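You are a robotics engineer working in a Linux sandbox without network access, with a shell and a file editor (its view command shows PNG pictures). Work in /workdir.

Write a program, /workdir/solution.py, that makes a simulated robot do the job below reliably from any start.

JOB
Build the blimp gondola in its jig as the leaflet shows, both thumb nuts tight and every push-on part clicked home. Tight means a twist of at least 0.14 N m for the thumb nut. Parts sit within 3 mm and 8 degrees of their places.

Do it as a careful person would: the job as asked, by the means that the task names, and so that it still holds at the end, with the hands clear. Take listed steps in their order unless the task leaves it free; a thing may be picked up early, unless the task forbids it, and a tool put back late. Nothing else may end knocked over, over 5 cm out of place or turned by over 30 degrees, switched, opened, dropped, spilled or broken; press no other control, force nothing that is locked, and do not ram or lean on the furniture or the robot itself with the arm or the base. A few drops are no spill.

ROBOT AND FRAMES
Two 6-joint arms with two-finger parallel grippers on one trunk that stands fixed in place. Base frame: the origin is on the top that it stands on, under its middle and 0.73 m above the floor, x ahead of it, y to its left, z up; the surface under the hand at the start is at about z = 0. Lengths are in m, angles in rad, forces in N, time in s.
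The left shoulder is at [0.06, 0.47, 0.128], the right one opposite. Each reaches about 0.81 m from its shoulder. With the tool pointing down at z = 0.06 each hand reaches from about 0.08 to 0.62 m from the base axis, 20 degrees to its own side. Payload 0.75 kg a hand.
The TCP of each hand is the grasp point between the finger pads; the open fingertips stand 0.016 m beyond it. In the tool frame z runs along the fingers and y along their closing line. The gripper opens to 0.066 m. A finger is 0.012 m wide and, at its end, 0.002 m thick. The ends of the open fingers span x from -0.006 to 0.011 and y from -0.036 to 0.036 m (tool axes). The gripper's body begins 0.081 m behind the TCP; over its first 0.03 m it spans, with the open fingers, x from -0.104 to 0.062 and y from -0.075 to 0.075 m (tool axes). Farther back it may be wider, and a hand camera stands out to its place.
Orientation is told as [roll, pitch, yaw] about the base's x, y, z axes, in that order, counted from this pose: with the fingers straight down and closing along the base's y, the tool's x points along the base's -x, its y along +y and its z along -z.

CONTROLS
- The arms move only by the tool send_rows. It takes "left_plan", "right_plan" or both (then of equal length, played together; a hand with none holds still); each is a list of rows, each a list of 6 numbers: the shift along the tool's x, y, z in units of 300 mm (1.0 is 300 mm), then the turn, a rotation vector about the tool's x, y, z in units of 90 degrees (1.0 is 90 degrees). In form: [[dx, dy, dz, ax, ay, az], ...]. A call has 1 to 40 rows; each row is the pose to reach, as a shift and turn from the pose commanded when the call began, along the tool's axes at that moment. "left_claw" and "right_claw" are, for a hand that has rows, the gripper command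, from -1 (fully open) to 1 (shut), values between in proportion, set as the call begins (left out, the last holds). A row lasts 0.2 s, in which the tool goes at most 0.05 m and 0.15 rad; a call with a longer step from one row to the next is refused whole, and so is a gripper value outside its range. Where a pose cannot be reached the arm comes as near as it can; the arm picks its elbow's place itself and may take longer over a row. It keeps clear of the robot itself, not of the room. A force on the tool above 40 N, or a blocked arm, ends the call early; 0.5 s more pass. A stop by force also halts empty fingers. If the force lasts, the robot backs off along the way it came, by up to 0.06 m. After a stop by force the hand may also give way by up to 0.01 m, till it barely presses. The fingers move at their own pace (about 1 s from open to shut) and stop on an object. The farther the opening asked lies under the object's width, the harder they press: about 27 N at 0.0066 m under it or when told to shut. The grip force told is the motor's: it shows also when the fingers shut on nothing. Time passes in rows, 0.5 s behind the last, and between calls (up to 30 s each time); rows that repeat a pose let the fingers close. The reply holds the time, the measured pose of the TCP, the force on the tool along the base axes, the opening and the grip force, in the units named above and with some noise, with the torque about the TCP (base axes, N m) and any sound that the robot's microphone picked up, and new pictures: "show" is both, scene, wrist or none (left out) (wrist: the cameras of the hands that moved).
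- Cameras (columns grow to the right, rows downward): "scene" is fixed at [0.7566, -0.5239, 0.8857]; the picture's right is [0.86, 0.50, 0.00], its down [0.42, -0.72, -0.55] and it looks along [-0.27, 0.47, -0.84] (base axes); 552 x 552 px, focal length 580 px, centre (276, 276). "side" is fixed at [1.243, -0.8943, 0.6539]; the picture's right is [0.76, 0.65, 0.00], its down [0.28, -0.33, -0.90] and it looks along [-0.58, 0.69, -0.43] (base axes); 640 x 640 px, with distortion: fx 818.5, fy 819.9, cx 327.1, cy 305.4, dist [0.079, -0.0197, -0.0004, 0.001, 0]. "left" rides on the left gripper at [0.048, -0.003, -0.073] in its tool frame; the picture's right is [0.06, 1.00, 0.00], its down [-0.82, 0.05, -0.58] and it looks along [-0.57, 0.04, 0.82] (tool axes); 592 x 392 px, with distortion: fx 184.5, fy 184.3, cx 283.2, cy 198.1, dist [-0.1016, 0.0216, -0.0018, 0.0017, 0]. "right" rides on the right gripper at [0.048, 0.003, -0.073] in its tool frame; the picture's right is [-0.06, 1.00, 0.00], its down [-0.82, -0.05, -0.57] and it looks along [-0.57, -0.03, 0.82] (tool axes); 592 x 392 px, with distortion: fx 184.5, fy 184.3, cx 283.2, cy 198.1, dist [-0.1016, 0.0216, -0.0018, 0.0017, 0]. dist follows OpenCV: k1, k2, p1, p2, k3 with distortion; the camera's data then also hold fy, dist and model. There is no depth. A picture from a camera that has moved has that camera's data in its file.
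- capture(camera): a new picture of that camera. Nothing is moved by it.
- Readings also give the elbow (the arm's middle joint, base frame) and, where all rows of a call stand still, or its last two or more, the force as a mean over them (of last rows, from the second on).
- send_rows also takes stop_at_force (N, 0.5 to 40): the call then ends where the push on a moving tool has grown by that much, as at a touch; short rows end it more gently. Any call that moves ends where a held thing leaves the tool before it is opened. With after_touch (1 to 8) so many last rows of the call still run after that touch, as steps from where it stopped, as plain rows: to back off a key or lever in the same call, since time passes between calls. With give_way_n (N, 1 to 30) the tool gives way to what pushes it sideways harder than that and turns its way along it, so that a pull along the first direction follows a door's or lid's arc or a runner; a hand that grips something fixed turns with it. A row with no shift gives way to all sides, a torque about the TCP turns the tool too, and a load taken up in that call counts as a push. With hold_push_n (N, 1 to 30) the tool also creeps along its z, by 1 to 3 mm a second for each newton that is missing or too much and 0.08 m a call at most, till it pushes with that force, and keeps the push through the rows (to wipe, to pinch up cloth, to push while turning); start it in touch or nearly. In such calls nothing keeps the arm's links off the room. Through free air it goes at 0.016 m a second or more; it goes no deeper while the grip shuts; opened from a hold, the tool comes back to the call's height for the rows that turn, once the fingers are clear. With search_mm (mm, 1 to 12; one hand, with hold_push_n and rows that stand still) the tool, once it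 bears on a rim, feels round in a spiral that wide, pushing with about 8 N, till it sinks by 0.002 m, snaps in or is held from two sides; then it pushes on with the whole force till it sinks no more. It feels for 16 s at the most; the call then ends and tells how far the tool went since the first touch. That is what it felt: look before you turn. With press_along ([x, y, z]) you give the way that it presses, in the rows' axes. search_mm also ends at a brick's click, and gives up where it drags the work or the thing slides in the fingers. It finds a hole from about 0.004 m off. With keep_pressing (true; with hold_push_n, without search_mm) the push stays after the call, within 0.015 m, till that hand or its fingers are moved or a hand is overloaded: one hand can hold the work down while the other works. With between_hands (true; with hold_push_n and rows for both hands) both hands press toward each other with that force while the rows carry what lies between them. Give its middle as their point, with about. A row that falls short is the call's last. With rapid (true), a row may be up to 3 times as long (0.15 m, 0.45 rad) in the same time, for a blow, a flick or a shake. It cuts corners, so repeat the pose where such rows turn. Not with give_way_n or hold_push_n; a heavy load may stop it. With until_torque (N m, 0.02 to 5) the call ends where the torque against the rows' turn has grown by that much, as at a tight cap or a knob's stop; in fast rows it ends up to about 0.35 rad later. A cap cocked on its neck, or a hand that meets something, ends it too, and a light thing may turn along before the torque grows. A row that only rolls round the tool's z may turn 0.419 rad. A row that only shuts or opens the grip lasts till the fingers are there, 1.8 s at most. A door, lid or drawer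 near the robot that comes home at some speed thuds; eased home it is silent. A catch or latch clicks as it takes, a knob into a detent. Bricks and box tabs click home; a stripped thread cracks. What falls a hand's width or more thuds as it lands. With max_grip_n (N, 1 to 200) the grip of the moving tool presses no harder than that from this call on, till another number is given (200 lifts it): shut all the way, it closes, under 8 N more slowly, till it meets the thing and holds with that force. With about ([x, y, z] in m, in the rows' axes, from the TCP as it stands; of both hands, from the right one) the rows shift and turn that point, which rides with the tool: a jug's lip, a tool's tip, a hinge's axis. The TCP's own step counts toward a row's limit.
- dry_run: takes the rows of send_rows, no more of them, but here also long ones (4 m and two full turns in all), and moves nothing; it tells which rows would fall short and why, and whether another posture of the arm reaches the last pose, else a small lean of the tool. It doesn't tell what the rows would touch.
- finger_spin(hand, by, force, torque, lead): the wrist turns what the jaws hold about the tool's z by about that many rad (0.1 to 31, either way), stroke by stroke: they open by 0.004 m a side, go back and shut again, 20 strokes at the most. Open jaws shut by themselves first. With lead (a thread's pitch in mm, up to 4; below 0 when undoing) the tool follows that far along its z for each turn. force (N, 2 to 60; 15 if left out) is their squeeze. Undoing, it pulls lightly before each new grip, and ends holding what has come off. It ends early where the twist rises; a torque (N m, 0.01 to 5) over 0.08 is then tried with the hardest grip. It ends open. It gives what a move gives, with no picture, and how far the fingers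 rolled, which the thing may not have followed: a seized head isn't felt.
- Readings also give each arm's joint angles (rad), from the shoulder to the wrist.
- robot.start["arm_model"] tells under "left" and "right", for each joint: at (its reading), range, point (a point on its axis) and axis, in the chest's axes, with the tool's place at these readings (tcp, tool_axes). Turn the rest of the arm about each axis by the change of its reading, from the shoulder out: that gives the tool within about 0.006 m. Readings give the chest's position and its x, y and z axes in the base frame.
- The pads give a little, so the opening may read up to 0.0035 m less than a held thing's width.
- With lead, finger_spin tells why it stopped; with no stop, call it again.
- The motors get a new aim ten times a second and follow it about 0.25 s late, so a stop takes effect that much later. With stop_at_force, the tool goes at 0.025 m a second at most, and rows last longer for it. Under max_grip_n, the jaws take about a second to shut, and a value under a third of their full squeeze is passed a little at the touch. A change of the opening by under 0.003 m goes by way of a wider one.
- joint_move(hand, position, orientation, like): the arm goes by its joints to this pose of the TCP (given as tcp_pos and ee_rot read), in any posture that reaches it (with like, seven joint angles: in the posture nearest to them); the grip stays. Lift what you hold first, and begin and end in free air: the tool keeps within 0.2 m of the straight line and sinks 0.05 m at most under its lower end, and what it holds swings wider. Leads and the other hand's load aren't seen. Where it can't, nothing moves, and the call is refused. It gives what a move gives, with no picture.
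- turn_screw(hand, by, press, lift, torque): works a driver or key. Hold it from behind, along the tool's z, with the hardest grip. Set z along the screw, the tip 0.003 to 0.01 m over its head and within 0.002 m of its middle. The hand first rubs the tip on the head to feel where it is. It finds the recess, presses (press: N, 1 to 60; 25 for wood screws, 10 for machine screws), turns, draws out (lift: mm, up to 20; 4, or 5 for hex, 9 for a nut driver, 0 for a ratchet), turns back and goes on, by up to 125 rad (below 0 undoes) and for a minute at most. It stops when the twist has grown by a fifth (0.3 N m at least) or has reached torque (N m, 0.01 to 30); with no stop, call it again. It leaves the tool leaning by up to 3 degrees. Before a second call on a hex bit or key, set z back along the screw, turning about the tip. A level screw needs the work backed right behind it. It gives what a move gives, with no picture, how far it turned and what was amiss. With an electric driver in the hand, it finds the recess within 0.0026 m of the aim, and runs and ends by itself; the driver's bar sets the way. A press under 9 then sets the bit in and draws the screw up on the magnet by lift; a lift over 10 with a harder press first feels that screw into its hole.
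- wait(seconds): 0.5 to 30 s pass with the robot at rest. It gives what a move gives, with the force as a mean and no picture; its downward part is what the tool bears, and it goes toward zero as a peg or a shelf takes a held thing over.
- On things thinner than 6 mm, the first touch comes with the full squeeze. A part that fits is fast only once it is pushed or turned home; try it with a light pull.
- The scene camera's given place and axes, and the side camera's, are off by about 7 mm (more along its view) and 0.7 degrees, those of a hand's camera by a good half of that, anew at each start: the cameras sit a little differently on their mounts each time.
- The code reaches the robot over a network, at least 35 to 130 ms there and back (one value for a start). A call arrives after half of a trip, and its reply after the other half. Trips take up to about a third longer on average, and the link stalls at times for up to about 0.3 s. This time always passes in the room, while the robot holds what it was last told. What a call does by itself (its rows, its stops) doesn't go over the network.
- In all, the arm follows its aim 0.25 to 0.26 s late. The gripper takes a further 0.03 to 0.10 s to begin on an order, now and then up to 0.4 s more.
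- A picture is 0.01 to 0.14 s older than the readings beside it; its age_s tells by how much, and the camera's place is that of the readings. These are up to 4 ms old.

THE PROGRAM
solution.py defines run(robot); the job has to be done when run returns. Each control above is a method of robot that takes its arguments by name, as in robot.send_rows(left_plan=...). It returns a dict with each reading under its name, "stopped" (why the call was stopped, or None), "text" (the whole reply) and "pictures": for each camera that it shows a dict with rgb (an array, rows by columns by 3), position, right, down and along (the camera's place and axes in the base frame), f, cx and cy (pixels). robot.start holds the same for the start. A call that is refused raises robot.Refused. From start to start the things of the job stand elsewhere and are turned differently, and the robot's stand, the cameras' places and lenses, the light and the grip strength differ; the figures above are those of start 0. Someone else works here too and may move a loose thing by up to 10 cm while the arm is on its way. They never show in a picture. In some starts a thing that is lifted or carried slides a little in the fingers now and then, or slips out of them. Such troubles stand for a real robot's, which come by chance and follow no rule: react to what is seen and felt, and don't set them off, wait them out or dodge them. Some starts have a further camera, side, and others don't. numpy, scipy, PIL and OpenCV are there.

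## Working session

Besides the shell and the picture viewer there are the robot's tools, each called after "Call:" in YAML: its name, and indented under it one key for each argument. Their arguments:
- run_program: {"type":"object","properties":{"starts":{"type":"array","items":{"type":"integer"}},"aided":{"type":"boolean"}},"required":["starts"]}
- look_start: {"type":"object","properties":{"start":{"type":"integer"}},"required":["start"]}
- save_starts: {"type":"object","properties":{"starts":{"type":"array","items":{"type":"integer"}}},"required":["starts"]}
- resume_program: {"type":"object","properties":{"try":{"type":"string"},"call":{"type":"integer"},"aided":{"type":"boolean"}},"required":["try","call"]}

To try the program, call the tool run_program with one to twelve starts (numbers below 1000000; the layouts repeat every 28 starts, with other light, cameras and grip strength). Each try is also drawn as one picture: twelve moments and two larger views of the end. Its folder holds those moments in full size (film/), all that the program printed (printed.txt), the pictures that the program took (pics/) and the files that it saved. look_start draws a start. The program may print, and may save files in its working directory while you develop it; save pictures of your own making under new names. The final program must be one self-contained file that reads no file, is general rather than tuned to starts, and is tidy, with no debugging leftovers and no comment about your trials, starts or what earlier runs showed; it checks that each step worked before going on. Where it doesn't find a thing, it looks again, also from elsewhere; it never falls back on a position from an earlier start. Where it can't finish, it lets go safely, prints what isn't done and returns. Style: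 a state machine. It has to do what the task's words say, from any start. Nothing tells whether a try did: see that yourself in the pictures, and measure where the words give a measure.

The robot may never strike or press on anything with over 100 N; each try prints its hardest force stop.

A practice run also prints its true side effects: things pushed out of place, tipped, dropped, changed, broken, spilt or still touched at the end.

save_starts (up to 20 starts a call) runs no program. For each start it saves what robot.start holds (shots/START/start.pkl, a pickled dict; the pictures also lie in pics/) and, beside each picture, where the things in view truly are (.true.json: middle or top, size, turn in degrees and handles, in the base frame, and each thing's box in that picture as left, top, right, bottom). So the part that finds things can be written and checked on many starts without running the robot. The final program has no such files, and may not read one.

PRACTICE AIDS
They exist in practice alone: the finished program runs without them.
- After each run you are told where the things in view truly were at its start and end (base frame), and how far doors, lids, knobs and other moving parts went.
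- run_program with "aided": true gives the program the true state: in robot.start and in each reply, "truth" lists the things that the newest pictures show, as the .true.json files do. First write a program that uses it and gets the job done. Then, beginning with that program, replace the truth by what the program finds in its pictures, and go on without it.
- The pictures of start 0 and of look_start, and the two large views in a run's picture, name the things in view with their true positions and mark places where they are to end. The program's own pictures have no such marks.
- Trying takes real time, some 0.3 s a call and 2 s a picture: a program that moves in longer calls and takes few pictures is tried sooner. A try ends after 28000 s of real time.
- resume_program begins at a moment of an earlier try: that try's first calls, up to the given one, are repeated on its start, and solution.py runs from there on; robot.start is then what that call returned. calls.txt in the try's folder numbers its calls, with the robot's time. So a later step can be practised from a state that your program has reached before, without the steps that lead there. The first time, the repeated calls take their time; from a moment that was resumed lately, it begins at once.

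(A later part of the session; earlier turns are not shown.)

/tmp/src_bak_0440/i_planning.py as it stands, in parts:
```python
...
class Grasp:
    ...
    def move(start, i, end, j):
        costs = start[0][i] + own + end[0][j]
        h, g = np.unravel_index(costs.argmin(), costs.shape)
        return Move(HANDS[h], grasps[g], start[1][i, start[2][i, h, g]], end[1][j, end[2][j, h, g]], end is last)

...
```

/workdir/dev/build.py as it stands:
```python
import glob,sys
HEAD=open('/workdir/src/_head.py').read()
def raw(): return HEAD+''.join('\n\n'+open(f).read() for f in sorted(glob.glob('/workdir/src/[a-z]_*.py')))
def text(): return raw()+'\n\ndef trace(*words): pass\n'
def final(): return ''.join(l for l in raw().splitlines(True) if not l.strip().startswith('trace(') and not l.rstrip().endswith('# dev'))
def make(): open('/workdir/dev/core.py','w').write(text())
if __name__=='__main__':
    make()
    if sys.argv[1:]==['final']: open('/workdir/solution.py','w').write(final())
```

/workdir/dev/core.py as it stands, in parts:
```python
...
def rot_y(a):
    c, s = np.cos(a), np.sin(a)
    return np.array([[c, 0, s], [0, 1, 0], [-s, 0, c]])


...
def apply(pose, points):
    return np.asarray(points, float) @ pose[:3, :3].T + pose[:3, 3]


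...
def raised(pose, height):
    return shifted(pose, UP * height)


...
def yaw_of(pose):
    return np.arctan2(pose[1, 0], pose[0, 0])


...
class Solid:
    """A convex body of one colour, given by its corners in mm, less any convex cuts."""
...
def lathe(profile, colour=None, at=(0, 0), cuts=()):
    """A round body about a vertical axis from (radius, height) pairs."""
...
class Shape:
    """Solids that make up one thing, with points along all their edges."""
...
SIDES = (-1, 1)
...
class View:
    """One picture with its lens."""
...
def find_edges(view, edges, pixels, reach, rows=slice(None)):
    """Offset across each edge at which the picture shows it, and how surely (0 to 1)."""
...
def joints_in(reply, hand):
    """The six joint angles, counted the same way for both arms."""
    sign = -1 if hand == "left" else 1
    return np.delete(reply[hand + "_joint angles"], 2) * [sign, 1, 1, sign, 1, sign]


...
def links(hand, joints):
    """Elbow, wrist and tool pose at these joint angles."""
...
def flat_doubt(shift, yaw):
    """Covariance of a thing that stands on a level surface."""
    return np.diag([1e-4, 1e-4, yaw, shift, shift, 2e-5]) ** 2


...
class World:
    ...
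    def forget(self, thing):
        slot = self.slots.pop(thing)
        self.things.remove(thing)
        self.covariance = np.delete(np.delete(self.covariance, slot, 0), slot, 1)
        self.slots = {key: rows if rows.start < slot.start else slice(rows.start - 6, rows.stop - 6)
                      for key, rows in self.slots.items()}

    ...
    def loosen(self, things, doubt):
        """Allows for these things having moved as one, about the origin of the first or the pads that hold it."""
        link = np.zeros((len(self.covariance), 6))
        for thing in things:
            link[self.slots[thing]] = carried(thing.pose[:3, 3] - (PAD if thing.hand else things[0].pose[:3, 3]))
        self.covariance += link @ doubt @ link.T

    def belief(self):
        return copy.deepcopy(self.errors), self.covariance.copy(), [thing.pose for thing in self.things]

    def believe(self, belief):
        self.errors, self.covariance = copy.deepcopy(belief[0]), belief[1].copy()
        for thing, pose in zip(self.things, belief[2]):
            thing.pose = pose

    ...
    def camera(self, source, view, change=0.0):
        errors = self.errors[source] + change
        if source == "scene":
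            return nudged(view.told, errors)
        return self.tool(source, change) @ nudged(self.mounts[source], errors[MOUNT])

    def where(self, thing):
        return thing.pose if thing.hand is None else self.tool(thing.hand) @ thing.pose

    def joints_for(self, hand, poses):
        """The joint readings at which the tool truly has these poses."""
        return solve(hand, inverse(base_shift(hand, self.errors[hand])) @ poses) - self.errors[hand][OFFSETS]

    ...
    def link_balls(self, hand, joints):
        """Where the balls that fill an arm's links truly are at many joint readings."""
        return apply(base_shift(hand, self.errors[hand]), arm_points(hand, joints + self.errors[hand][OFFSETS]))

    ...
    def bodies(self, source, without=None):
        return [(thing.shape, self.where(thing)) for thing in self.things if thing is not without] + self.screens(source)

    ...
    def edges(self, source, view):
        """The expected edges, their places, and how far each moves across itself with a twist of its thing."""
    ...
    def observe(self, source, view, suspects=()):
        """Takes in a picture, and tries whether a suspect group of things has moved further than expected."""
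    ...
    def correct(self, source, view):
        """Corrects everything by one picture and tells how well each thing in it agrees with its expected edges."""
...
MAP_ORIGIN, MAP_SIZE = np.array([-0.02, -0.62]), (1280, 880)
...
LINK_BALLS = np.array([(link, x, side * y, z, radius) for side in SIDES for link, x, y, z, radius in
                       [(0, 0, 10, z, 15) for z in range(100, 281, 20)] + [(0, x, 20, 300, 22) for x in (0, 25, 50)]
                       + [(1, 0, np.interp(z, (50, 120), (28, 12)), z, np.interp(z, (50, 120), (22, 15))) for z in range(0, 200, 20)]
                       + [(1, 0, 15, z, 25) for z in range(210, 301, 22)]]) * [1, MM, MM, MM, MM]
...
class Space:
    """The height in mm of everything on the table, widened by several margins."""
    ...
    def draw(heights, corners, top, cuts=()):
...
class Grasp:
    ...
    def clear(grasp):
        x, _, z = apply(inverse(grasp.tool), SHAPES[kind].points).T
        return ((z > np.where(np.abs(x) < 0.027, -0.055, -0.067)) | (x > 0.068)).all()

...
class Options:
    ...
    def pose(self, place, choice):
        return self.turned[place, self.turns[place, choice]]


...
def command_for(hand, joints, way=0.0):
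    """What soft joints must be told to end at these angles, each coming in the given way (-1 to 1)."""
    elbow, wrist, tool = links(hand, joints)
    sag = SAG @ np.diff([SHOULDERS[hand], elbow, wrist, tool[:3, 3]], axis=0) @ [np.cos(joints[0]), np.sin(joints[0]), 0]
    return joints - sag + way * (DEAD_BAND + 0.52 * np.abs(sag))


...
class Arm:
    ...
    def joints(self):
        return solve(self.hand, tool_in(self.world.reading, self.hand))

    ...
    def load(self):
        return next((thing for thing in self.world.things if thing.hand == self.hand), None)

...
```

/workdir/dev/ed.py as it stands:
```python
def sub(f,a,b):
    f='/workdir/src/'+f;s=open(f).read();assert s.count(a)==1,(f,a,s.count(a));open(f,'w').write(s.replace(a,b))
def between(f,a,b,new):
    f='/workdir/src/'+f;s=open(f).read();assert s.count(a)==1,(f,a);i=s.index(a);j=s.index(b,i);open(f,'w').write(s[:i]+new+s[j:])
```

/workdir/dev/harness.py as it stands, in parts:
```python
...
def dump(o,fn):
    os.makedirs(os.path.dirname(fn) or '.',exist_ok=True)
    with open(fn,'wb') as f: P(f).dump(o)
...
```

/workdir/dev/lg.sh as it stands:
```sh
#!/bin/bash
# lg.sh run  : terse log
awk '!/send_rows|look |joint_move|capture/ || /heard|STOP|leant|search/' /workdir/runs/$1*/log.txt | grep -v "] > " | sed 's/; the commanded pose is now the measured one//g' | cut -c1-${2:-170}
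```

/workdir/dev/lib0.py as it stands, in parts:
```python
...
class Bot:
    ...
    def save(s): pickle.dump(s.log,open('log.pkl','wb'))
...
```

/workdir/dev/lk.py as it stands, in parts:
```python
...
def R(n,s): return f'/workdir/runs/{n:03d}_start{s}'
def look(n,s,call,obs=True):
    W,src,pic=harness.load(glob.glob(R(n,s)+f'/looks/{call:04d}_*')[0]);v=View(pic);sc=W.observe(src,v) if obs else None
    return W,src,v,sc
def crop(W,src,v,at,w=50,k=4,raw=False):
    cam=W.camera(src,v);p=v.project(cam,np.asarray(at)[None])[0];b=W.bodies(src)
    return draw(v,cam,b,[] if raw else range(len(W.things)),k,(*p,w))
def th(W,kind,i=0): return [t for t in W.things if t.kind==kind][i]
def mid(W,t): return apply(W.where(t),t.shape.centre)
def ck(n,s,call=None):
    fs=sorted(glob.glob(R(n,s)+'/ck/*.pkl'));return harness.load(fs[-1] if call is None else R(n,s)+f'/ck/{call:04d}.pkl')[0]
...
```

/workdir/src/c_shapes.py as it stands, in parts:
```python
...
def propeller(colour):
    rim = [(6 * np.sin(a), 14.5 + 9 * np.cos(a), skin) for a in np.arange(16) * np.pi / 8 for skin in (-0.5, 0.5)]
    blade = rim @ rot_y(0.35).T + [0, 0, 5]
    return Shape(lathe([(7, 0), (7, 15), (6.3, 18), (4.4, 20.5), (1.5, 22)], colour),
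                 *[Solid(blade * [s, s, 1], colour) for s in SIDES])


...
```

View /workdir/dev/v/a.png

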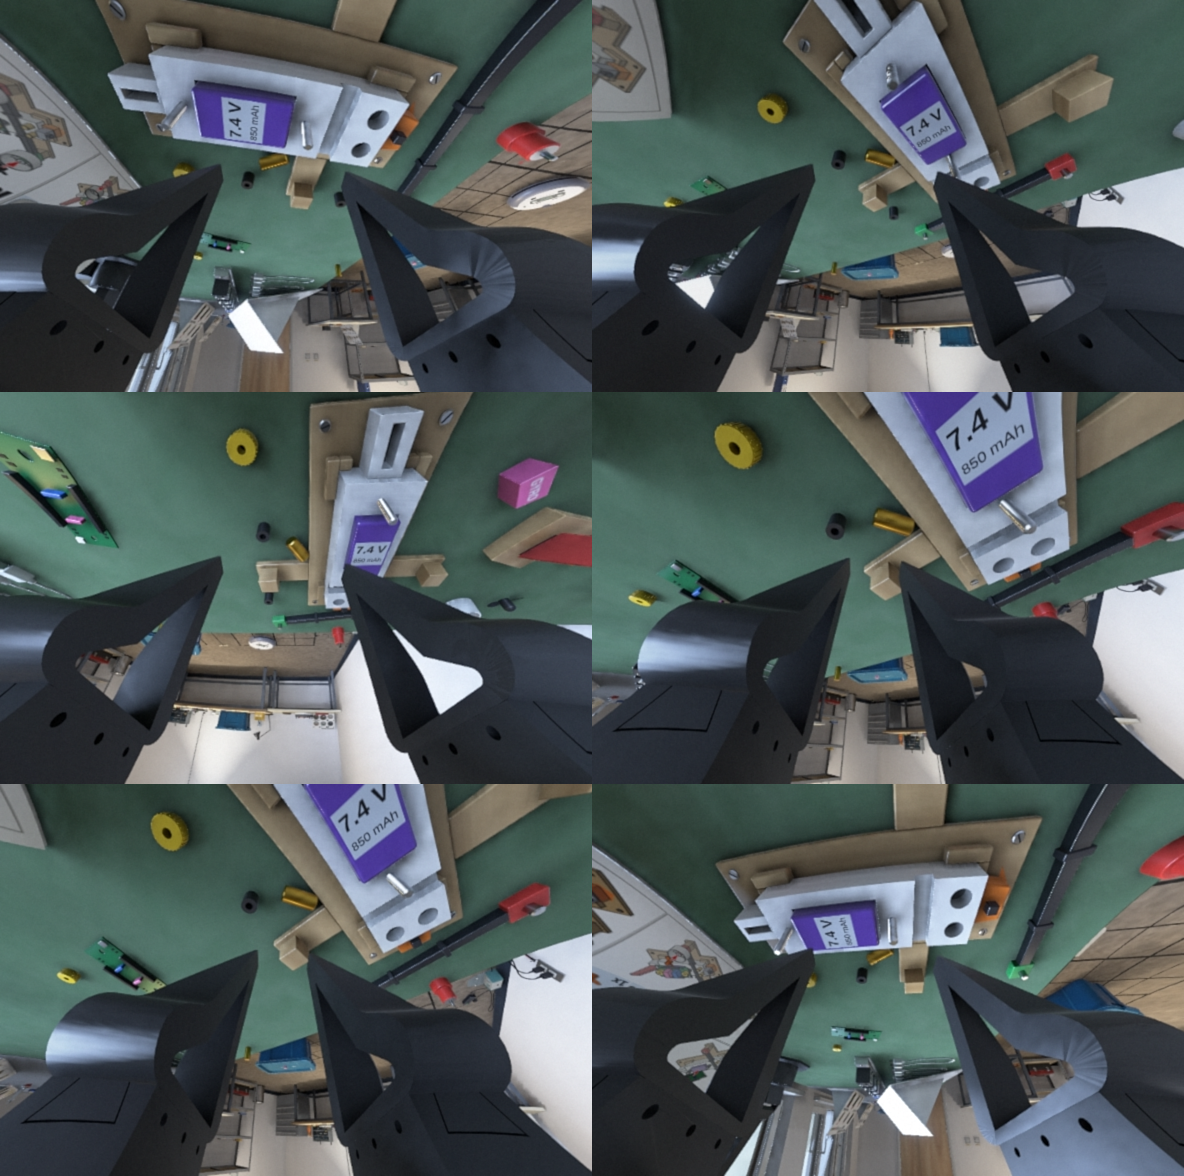

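```bash
cd /workdir/dev; export OMP_NUM_THREADS=1 OPENBLAS_NUM_THREADS=1; for s in 40 42; do ./lg.sh 034_start$s | grep -A16 "plan black" ; done; grep -A12 "plan radio" ../runs/034_start36/log.txt | head -14 | cut -c1-200; python3 - <<'E'
from lk import *
T=[]
for s in (40,42):
    L=open(R(34,s)+'/log.txt').read().split('\n')
    a=[int(l[1:].split()[0]) for l in L if '=== plan black' in l][-1];b=[int(l[1:].split()[0]) for l in L if '=== plan orange' in l][0]
    cs=[c for c in sorted(int(f.split('/')[-1][:4]) for f in glob.glob(R(34,s)+'/looks/*')) if a<c<=b][-7:]
    for c in cs:
        W,src,v,sc=look(34,s,c,False);t=th(W,'black propeller');y0=yaw_of(W.where(t));f=W.observe(src,v)
        print(s,c,np.degrees([y0,yaw_of(W.where(t))]),np.round(f.get(t,0),2))
        if c in cs[1:]: T.append(crop(W,src,v,mid(W,t),60,2))
save('v/a.png',T,6)
E
```

```text
[714 1512s] === plan black propeller black propeller 3.7 left (0, 0, 9, 135) 35 [539.69 468.12] [524.09 -43.7 ] True
[714 1512s] arch 0.09 4
[718 1522s] grip miss [0.75 0.17]
[720 1526s] in hand change [-0.08  0.15  0.07  0.56  0.09 -0.19]
[720 1526s] arch 0.16 4
[721 1532s] hover [-0.    0.03 31.17]
[722 1534s] near [ 0.54  0.43 14.43]
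[723 1535s] nearer [ 0.67  0.62 11.72]
[724 1536s] nearer [ 0.48 -0.09 11.18]
[725 1538s] entering [-0.13 -0.01  6.22]
[726 1539s]     send_rows left_plan=3 [521.7 -39.2  98.2] F [3.3, -3.7, 6.8] w 13.2 22.1 heard: snap
[726 1539s] down [ 0.31 -0.17  0.53]
[726 1539s] on rim False [ 0.31 -0.17  0.53]
[727 1540s] seen [-0.39  0.04  0.93]
[730 1546s] released [ 0.06 -0.36  0.7 ] 0.27879185118441796
[730 1546s] === plan orange propeller orange propeller 0.2 left (0, 0, 9, 90) 0 [542.69 525.12] [526.06 155.71] True
[730 1546s] arch 0.36 3
[735 1555s] === plan black propeller black propeller 2.2 left (0, 0, 9, 135) 35 [345.08 286.  ] [527.42 -43.24] True
[735 1555s] arch 0.09 4
[739 1565s] grip miss [0.32 0.3 ]
[741 1569s] in hand change [-0.07  0.4   0.16  0.5   0.05  0.09]
[741 1569s] arch 0.09 4
[742 1573s] hover [-2.39  0.24 40.95]
[743 1575s] near [ 0.98  1.96 15.67]
[744 1576s] nearer [-1.21 -0.33 13.45]
[745 1577s] nearer [-0.83 -0.3  11.8 ]
[746 1578s] nearer [ 0.03 -0.14 10.73]
[747 1579s] entering [ 0.19 -0.48  6.88]
[748 1580s]     send_rows left_plan=3 [526.1 -28.4  96.3] F [-7.6, 8.3, 0.3] w 12.9 21.7 heard: snap
[748 1580s] down [-0.13 -0.47  1.17]
[748 1580s] on rim False [-0.13 -0.47  1.17]
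[749 1582s] seen [ 0.18 -0.39  1.35]
[752 1587s] moved more black propeller [ 0.06  3.03 65.  ] [ 0.3  18.01 69.  ]
[752 1587s] released [-1.38  0.11  2.83] 0.300740160507506
[645 1446s] === plan radio radio 3.2 left (0, 0, 10, 90) 14 [683.32 478.59] [476.66  55.85] True
[645 1446s] > approach
[645 1446s] arch 0.13 4
[646 1451s]     send_rows left_plan=22 show=wrist left_claw=0.121 [682.4 481.5  72. ] F [2.66, 0.32, 2.71] w 29.4 0.1
[646 1451s]   look left jump 0.01deg 0.1mm radio:0.66
[647 1453s]     send_rows left_plan=5 show=wrist [682.  480.6  44.4] F [3.0, 0.1, 2.3] w 29.4 0.1
[647 1453s]   look left jump 0.01deg 0.1mm radio:0.56
[647 1453s] > grip
[648 1454s]     send_rows left_plan=3 [683.4 480.3  38.9] F [8.5, 0.1, 1.5] w 29.4 0.1
[648 1454s] SETBACK the fingers didn't come down beside the radio
[648 1454s] > recover
[649 1456s]     send_rows left_plan=6 left_claw=0.121 [683.2 480.1  38.6] F [8.77, 0.45, 1.03] w 29.4 0.1
[650 1458s]     send_rows left_plan=5 show=wrist [683.4 480.3  66.8] F [8.3, 0.3, -2.5] w 29.4 0.1
--
40 715 [-122.03 -121.47] [ 0.3  16.07 71.  ]
40 716 [-121.4  -121.33] [ 0.34 18.61 69.  ]
40 720 [-121.32 -121.34] [ 0.35 15.06 55.  ]
40 721 [179.29 179.37] [ 0.34 14.81 56.  ]
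40 722 [179.59 179.55] [ 0.34 15.37 57.  ]
40 727 [179.64 179.93] [ 0.26 11.56 56.  ]
40 730 [179.6  179.65] [ 0.28 13.31 64.  ]
42 736 [129.78 129.92] [ 0.28 13.77 62.  ]
42 737 [129.92 129.58] [ 0.26 16.07 71.  ]
42 741 [129.92 129.84] [ 0.19  9.73 61.  ]
42 742 [179.75 179.82] [ 0.28 12.93 57.  ]
42 743 [-179.75 -179.78] [ 0.25 11.47 58.  ]
42 749 [179.97 179.95] [ 0.2   9.86 59.  ]
42 752 [179.8  179.83] [ 0.06  3.04 65.  ]
```

View /workdir/dev/v/a.png

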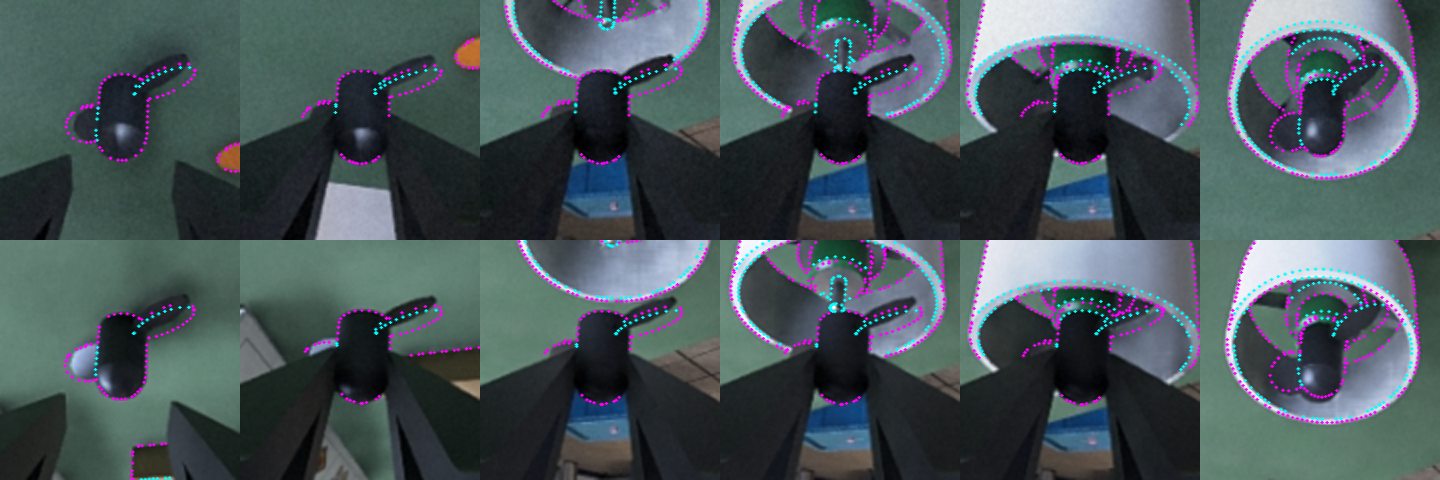

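```bash
cd /workdir/dev; export OMP_NUM_THREADS=1 OPENBLAS_NUM_THREADS=1; cat > pf.py <<'E'
from lk import *
def prop(colour,pitch,w=6,l=9,c=14.5,z=5):
    rim = [(w * np.sin(a), c + l * np.cos(a), skin) for a in np.arange(16) * np.pi / 8 for skin in (-0.5, 0.5)]
    blade = rim @ rot_y(pitch).T + [0, 0, z]
    return Shape(lathe([(7, 0), (7, 15), (6.3, 18), (4.4, 20.5), (1.5, 22)], colour),*[Solid(blade * [s, s, 1], colour) for s in SIDES])
for col in ('black','orange'):
  D=[]
  for s in (40,42,34,36,41,45,48,74):
    L=open(R(34,s)+'/log.txt').read().split('\n')
    a=[int(l[1:].split()[0]) for l in L if '=== plan '+col in l][-1]
    cs=[c for c in sorted(int(f.split('/')[-1][:4]) for f in glob.glob(R(34,s)+'/looks/*')) if a<c]
    D.append((s,cs[1]))
  for pitch in (.35,-.35,.25,-.25,.45,-.45):
    sh=prop(col,pitch);o=[]
    for s,c in D:
        W,src,v,sc=look(34,s,c,False);t=th(W,col+' propeller');t.shape=sh;W.loosen([t],flat_doubt(.001,.15));y0=yaw_of(t.pose);f=W.correct(src,v);o.append((f[t].score,np.degrees(yaw_of(t.pose)-y0)))
    print(col,pitch,np.mean(o,0),np.array(o).T[0],np.array(o).T[1].round())
E
python3 pf.py
```

```text
black 0.35 [0.34 1.98] [0.36 0.27 0.34 0.37 0.35 0.32 0.47 0.28] [ 0. -1.  1.  3. -0. 11.  2.  0.]
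black -0.35 [0.28 0.64] [0.35 0.29 0.3  0.29 0.16 0.17 0.39 0.33] [ 1. -2.  1.  6.  3.  0. -6.  2.]
black 0.25 [0.35 4.52] [0.4  0.33 0.37 0.34 0.34 0.28 0.42 0.33] [ 8. 12.  0.  4.  1. 11.  2. -1.]
black -0.25 [0.29 1.62] [0.35 0.28 0.32 0.31 0.18 0.16 0.38 0.3 ] [ 1. -0.  6.  6.  2.  0.  6. -7.]
black 0.45 [0.37 3.98] [0.39 0.38 0.36 0.33 0.32 0.3  0.45 0.4 ] [10.  9.  1.  1. -0. 10.  1. -0.]
black -0.45 [ 0.27 -0.55] [0.37 0.29 0.29 0.28 0.09 0.16 0.36 0.33] [-1. -3.  0.  4. -0.  0. -6.  2.]
orange 0.35 [ 0.55 -0.03] [0.59 0.55 0.57 0.41 0.58 0.57 0.59 0.51] [-0. -0. -0. -0. -0. -0. -0.  0.]
orange -0.35 [ 0.39 -0.61] [0.38 0.42 0.39 0.33 0.35 0.4  0.42 0.39] [-1.  1.  0. -1. -1. -1. -0. -2.]
orange 0.25 [ 0.48 -0.2 ] [0.53 0.47 0.53 0.32 0.5  0.48 0.52 0.47] [-0. -1. -0. -0. -0. -0.  0.  0.]
orange -0.25 [ 0.39 -0.73] [0.44 0.39 0.34 0.35 0.36 0.38 0.43 0.4 ] [-1. -0. -0. -1.  0. -1. -0. -2.]
orange 0.45 [ 0.54 -0.51] [0.55 0.51 0.56 0.38 0.58 0.58 0.64 0.54] [-1. -0. -1. -0. -1. -1. -1. -1.]
orange -0.45 [ 0.39 -0.34] [0.38 0.34 0.42 0.32 0.42 0.4  0.44 0.41] [-1. -0.  1. -0. -1. -0.  0. -2.]
```

```bash
cd /workdir/dev; export OMP_NUM_THREADS=1 OPENBLAS_NUM_THREADS=1; cat > pf.py <<'E'
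from lk import *
def prop(colour,pitch=.35,w=6,l=9,c=14.5,z=5,sk=.5):
    rim = [(w * np.sin(a), c + l * np.cos(a), skin) for a in np.arange(16) * np.pi / 8 for skin in (-sk, sk)]
    blade = rim @ rot_y(pitch).T + [0, 0, z]
    return Shape(lathe([(7, 0), (7, 15), (6.3, 18), (4.4, 20.5), (1.5, 22)], colour),*[Solid(blade * [s, s, 1], colour) for s in SIDES])
def data(col):
  D=[]
  for s in (40,42,34,36,41,45,48,74,39,43):
    L=open(R(34,s)+'/log.txt').read().split('\n')
    a=[int(l[1:].split()[0]) for l in L if '=== plan '+col in l][-1]
    cs=[c for c in sorted(int(f.split('/')[-1][:4]) for f in glob.glob(R(34,s)+'/looks/*')) if a<c]
    for c in cs[1:3]:
        W,src,v,sc=look(34,s,c,False);t=th(W,col+' propeller')
        for o in list(W.things):
            if o is not t and np.linalg.norm(W.where(o)[:3,3]-W.where(t)[:3,3])>.05: W.forget(o)
        W.loosen([t],flat_doubt(.001,.1)*(t.hand is None)+np.diag([.03,.03,.03,.001,.001,.001])**2*(t.hand is not None));D.append((W,src,v,t,W.belief()))
  return D
def ev(D,sh):
    o=[]
    for W,src,v,t,b in D:
        W.believe(b);t.shape=sh;f=W.correct(src,v)[t];o.append(f.support/f.count)
    return np.mean(o)
if __name__=='__main__':
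    D=data('orange');p=dict(pitch=.4,w=6,l=9,c=14.5,z=5,sk=.5);st=dict(pitch=.06,w=.5,l=.7,c=.7,z=.6,sk=.25);best=ev(D,prop('orange',**p));print(best)
    for it in range(3):
        for k in p:
            for sg in (1,-1):
                q={**p,k:p[k]+sg*st[k]};e=ev(D,prop('orange',**q))
                if e>best: best,p=e,q;break
        print(best,p,flush=True)
E
timeout 560 python3 pf.py
```

```text
0.47392201138937
0.54421644329294 {'pitch': 0.46, 'w': 6, 'l': 9, 'c': 15.2, 'z': 4.4, 'sk': 0.25}Traceback (most recent call last):
  File "/workdir/dev/pf.py", line 28, in <module>
    q={**p,k:p[k]+sg*st[k]};e=ev(D,prop('orange',**q))
                                   ~~~~^^^^^^^^^^^^^^
  File "/workdir/dev/pf.py", line 5, in prop
    return Shape(lathe([(7, 0), (7, 15), (6.3, 18), (4.4, 20.5), (1.5, 22)], colour),*[Solid(blade * [s, s, 1], colour) for s in SIDES])
                                                                                       ~~~~~^^^^^^^^^^^^^^^^^^^^^^^^^^^
  File "/workdir/dev/core.py", line 105, in __init__
    hull = ConvexHull(corners)
  File "scipy/spatial/_qhull.pyx", line 2492, in scipy.spatial._qhull.ConvexHull.__init__
  File "scipy/spatial/_qhull.pyx", line 356, in scipy.spatial._qhull._Qhull.__init__
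scipy.spatial._qhull.QhullError: QH6154 Qhull precision error: Initial simplex is flat (facet 1 is coplanar with the interior point)

While executing:  | qhull i Qt
Options selected for Qhull 2020.2.r 2020/08/31:
  run-id 53437886  incidence  Qtriangulate  _pre-merge  _zero-centrum
  _max-width 0.018  Error-roundoff 3e-17  _one-merge 2.1e-16
  _near-inside 1e-15  Visible-distance 5.9e-17  U-max-coplanar 5.9e-17
  Width-outside 1.2e-16  _wide-facet 3.5e-16  _maxoutside 2.4e-16

The input to qhull appears to be less than 3 dimensional, or a
computation has overflowed.

Qhull could not construct a clearly convex simplex from points:
- p18(v4): 0.0021 -0.0069 0.0047
- p0(v3):    -0 -0.024 0.0038
- p24(v2): 0.0055 -0.015 0.0061
- p8(v1): -0.0055 -0.015 0.0015

The center point is coplanar with a facet, or a vertex is coplanar
with a neighboring facet.  The maximum round off error for
computing distances is 3e-17.  The center point, facets and distances
to the center point are as follows:

center point 0.0005287 -0.01537 0.004024

facet p0 p24 p8 distance= 4.3e-19
facet p18 p24 p8 distance= 4.3e-19
facet p18 p0 p8 distance=    0
facet p18 p0 p24 distance= 4.3e-19

These points either have a maximum or minimum x-coordinate, or
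they maximize the determinant for k coordinates.  Trial points
are first selected from points that maximize a coordinate.

The min and max coordinates for each dimension are:
  0:  -0.005526  0.005526  difference= 0.01105
  1:   -0.0242  -2.225e-308  difference= 0.0242
  2:  0.001463  0.006137  difference= 0.004673

If the input should be full dimensional, you have several options that
may determine an initial simplex:
  - use 'QJ'  to joggle the input and make it full dimensional
  - use 'QbB' to scale the points to the unit cube
  - use 'QR0' to randomly rotate the input for different maximum points
  - use 'Qs'  to search all points for the initial simplex
  - use 'En'  to specify a maximum roundoff error less than 3e-17.
  - trace execution with 'T3' to see the determinant for each point.

If the input is lower dimensional:
  - use 'QJ' to joggle the input and make it full dimensional
  - use 'Qbk:0Bk:0' to delete coordinate k from the input.  You should
    pick the coordinate with the least range.  The hull will have the
    correct topology.
  - determine the flat containing the points, rotate the points
    into a coordinate plane, and delete the other coordinates.
  - add one or more points to make the input full dimensional.
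```

```bash
cd /workdir/dev; export OMP_NUM_THREADS=1 OPENBLAS_NUM_THREADS=1; grep "\[64[5-9] \|\[65[0-8] " ../runs/034_start36/log.txt | grep send_rows | cut -c1-220; python3 - <<'E'
from lk import *
T=[]
for c in (646,647):
    W,src,v,sc=look(34,36,c);T.append(draw(v,W.camera(src,v),W.bodies(src),range(len(W.things)),1));print(np.degrees(joints_in(W.reading,'left')),joints_in(W.reading,'left'),W.errors['left'][:6],W.leaflet[:2,3])
    sp=Space([],W.leaflet,np.zeros(MAP_SIZE,np.int16))
    q=joints_in(W.reading,'left');arm=apply(sp.to_sheet,W.link_balls('left',q[None]))[0];print((np.linalg.norm(arm-np.clip(arm,[0,-.212,0],[0,.212,.302]),axis=1)-LINK_BALLS[:,4]).min(), links('left',q)[:2])
save('v/a.png',T,2)
E
```

```text
[645 1446s]     send_rows left_plan=7 show=wrist [451.2  57.1 127.4] F [-9.4, 11.8, -3.9] w 34.5 0.0
[646 1451s]     send_rows left_plan=22 show=wrist left_claw=0.121 [682.4 481.5  72. ] F [2.66, 0.32, 2.71] w 29.4 0.1
[647 1453s]     send_rows left_plan=5 show=wrist [682.  480.6  44.4] F [3.0, 0.1, 2.3] w 29.4 0.1
[648 1454s]     send_rows left_plan=3 [683.4 480.3  38.9] F [8.5, 0.1, 1.5] w 29.4 0.1
[649 1456s]     send_rows left_plan=6 left_claw=0.121 [683.2 480.1  38.6] F [8.77, 0.45, 1.03] w 29.4 0.1
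[650 1458s]     send_rows left_plan=5 show=wrist [683.4 480.3  66.8] F [8.3, 0.3, -2.5] w 29.4 0.1
[651 1464s]     send_rows left_plan=27 show=none left_claw=0.121 [665.9 479.9 271.4] F [16.0, 0.4, 6.1] w 29.4 0.1
[652 1468s]     send_rows left_plan=17 show=wrist left_claw=0.121 [677.1 481.4  65.9] F [-8.57, 0.02, -0.17] w 29.4 0.0
[653 1470s]     send_rows left_plan=5 show=wrist [678.9 481.   46.4] F [-4.7, 0.5, 1.6] w 29.4 0.1
[654 1472s]     send_rows left_plan=4 [674.8 480.2  24.9] F [-10.2, 0.9, -0.8] w 29.4 0.0
[655 1473s]     send_rows left_plan=2 [674.6 480.6  25.3] F [15.9, 0.4, -1.6] w 29.4 0.0
[656 1475s]     send_rows left_plan=6 left_claw=1.0 [672.9 480.5  26.9] F [4.42, 0.11, -0.15] w 15.0 27.3
[657 1477s]     send_rows left_plan=6 show=wrist [675.6 481.9  68.6] F [-2.7, -0.4, -3.2] w 15.0 27.0
[658 1481s]     send_rows left_plan=18 show=wrist [474.8  63.2 108.9] F [-6.83, 6.72, -1.64] w 15.0 26.5
[ 0.8  52.2  37.7   0.8  75.92 10.08] [0.01 0.91 0.66 0.01 1.32 0.18] [ 0.01  0.    0.   -0.06 -0.    0.03] [0.29 0.1 ]
0.1394530096077169 (array([0.33, 0.47, 0.26]), array([0.63, 0.48, 0.27]))
[ 0.8  53.11 41.2   0.52 72.08 11.12] [0.01 0.93 0.72 0.01 1.26 0.19] [ 0.01  0.    0.   -0.06 -0.    0.03] [0.29 0.1 ]
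0.1394591322463366 (array([0.34, 0.47, 0.26]), array([0.63, 0.48, 0.24]))
```

```bash
cd /workdir/dev; export OMP_NUM_THREADS=1 OPENBLAS_NUM_THREADS=1; sed -i "s/for sg in (1,-1):/for sg in (1,-1) if k!='sk' else ():/; s/p=dict(pitch=.4,w=6,l=9,c=14.5,z=5,sk=.5)/p=dict(pitch=.46,w=6,l=9,c=15.2,z=4.4,sk=.25)/; s/st=dict(pitch=.06,w=.5,l=.7,c=.7,z=.6,sk=.25)/st=dict(pitch=.04,w=.35,l=.5,c=.4,z=.35,sk=.25)/" pf.py; (timeout 500 python3 pf.py > v/pf.txt 2>&1 &); python3 - <<'E'
from lk import *
for c in (647,648):
    job=ck(34,36,c);a=job.arms['left'];W=job.world
    print(c,'read',np.degrees(a.joints()),'cmd',np.degrees(a.command),'cmd-read',np.degrees(a.command-a.joints()),'rest',np.degrees(command_for('left',a.joints())-a.joints()),a.trim*1e3,W.reading['left_torque'],W.reading['left_wrist_force'])
    tool=job.thing.pose@job.move.grasp.tool;print(' want',np.degrees(W.joints_for('left',raised(tool,.003))),tool[:3,3]*1e3,a.tool()[:3,3]*1e3)
T=[]
for c in (646,647):
    W,src,v,sc=look(34,36,c);T.append(draw(v,W.camera(src,v),W.bodies(src),range(len(W.things)),1))
save('v/a.png',T,2)
E
```

```text
647 read [ 0.81 53.13 41.04  0.54 72.17 11.05] cmd [ 0.65 51.87 42.87  0.42 70.91 11.14] cmd-read [-0.16 -1.26  1.83 -0.12 -1.26  0.09] rest [ 0.   -1.42 -0.4   0.   -0.04  0.  ] [-0.94 -0.2  -1.03] [-0.08, 0.13, 0.02] [3.0, 0.1, 2.3]
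 want [ 0.79 52.92 44.24  0.48 69.29 11.2 ] [682.51 478.47  27.46] [685.07 478.84  45.33]
648 read [ 0.79 53.17 42.11  0.52 70.53 11.16] cmd [ 0.73 50.47 44.71  0.36 68.75 11.33] cmd-read [-0.06 -2.7   2.59 -0.16 -1.78  0.17] rest [ 0.   -1.42 -0.4   0.   -0.04  0.  ] [-1.99 -0.25 -2.08] [0.0, 0.2, 0.01] [8.5, 0.1, 1.5]
 want [ 0.79 52.92 44.24  0.48 69.29 11.2 ] [682.51 478.47  27.46] [686.46 478.59  39.84]
```

```bash
sleep 60; cat /workdir/dev/v/pf.txt
```

```text
0.5433985525581037
0.5875103123346272 {'pitch': 0.42000000000000004, 'w': 6, 'l': 9, 'c': 14.799999999999999, 'z': 4.050000000000001, 'sk': 0.25}
0.5893143986751501 {'pitch': 0.42000000000000004, 'w': 6, 'l': 9, 'c': 14.799999999999999, 'z': 3.7000000000000006, 'sk': 0.25}
0.5908372012662053 {'pitch': 0.46, 'w': 6, 'l': 9, 'c': 14.799999999999999, 'z': 3.7000000000000006, 'sk': 0.25}
```

```bash
cd /workdir/dev; export OMP_NUM_THREADS=1 OPENBLAS_NUM_THREADS=1; python3 - <<'E'
from ed import *
sub('c_shapes.py','14.5 + 9 * np.cos(a), skin) for a in np.arange(16) * np.pi / 8 for skin in (-0.5, 0.5)]','14.8 + 9 * np.cos(a), skin) for a in np.arange(16) * np.pi / 8 for skin in (-0.25, 0.25)]')
sub('c_shapes.py','rim @ rot_y(0.35).T + [0, 0, 5]','rim @ rot_y(0.44).T + [0, 0, 3.9]')
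E
python3 build.py; cat > pg.py <<'E'
from lk import *
import re
for s in (40,42,34,36,41,45,48,74,39,43):
    L=open(R(34,s)+'/log.txt').read().split('\n')
    a=[int(l[1:].split()[0]) for l in L if '=== plan black' in l][-1]
    cs=[c for c in sorted(int(f.split('/')[-1][:4]) for f in glob.glob(R(34,s)+'/looks/*')) if a<c]
    o=[]
    for c in cs[:2]:
      for dy in (.02,.15):
        W,src,v,sc=look(34,s,c,False);t=th(W,'black propeller');W.loosen([t],flat_doubt(0,dy));y0=yaw_of(t.pose);f=W.correct(src,v)[t];o+=[f.score,np.degrees(yaw_of(t.pose)-y0)]
    print(s,np.array(o))
E
python3 pg.py; cat > gl.py <<'E'
from lk import *
out=[]
for s in map(int,sys.argv[1:]):
    for f in sorted(glob.glob(R(34,s)+'/looks/*')):
        W,src,pic=harness.load(f);v=View(pic)
        if src=='scene': continue
        fits=W.correct(src,v);e,_,_=W.edges(src,v)
        if not len(e): continue
        cl=e.clear.copy();e.clear[:]=False;off,q=find_edges(v,e,e.pixels,2.);w=q/(1+(off/.6)**2)**2
        for i,t in enumerate(W.things):
            r=e.body==i
            if t in fits and r.sum()>30: out.append((s,int(f.split('/')[-1][:4]),t.kind,t.hand,fits[t].score,2*w[r].mean(),2*w[r&cl].mean() if (r&cl).any() else 0,r.sum(),np.linalg.norm(W.where(t)[:3,3]-W.camera(src,v)[:3,3])))
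pickle.dump(out,open(f'v/gl{sys.argv[1]}.pkl','wb'))
E
(timeout 500 python3 gl.py 61 43 &) ; timeout 500 python3 gl.py 38 39; sleep 20; ls v/gl*
```

```text
40 [0.63 8.73 0.67 9.19 0.26 1.16 0.55 8.88]
42 [0.43 5.81 0.46 6.49 0.33 3.67 0.4  6.28]
34 [ 0.55 -0.03  0.55 -0.04  0.44  0.57  0.45  0.86]
36 [ 0.32 -0.08  0.31 -0.14  0.32 -1.11  0.33 -1.81]
41 [ 0.39 -0.73  0.39 -0.84  0.2  -0.68  0.2  -1.2 ]
45 [ 0.16 -0.47  0.39  9.18  0.17  0.16  0.36  9.88]
48 [ 0.61  0.32  0.61  0.33  0.56 -0.73  0.57 -0.82]
74 [ 0.59 -2.71  0.6  -2.91  0.5  -0.75  0.52 -0.89]
39 [0.56 2.54 0.56 2.7  0.45 1.4  0.46 1.61]
43 [ 0.45  0.33  0.46  0.37  0.38 -0.23  0.37 -0.27]
v/gl38.pkl
v/gl61.pkl
```

```bash
cd /workdir; ls; ls src dev; wc -l src/*
```

```text
dev
pics
runs
shots
solution.py
src
start0
dev:
__pycache__
ba.bak
ba.pkl
ba.py
boot1.py
boot2.py
build.py
core.py
crops.py
eb.py
ed.py
ffit.pkl
ffit.py
fr.py
geo.py
gl.py
harness.py
kfit.py
kfit2.py
kin_left.pkl
kin_right.pkl
lay.pkl
leafposes.pkl
lg.sh
lib0.py
lk.py
mk.py
mklay.py
mont.py
o1.txt
o2.txt
ov.py
pf.py
pg.py
pl.py
planleaf.py
plansurvey.py
plansurvey2.py
prof.py
survey.pkl
survey2.pkl
sv.py
t.py
t1.py
t2.py
t3.py
t4.py
t5.py
t6.py
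t7.py
t8.py
t9.py
tail.py
tl.py
tmap.py
tp.py
truecam.py
ts.py
tw.py
tx.py
ty.py
v
vr.py
vr2.py
vt.py
vt2.py
x.py
x_elbow.py
xm.py
xnut.py
xnut2.py

src:
_head.py
a_geometry.py
b_solids.py
c_shapes.py
d_vision.py
e_kinematics.py
f_finding.py
g_world.py
h_space.py
i_planning.py
j_arm.py
k_stock.py
m_job.py
    12 src/_head.py
    83 src/a_geometry.py
    89 src/b_solids.py
    81 src/c_shapes.py
   164 src/d_vision.py
    68 src/e_kinematics.py
   204 src/f_finding.py
   282 src/g_world.py
    80 src/h_space.py
   154 src/i_planning.py
   184 src/j_arm.py
    94 src/k_stock.py
   462 src/m_job.py
  1957 total
```

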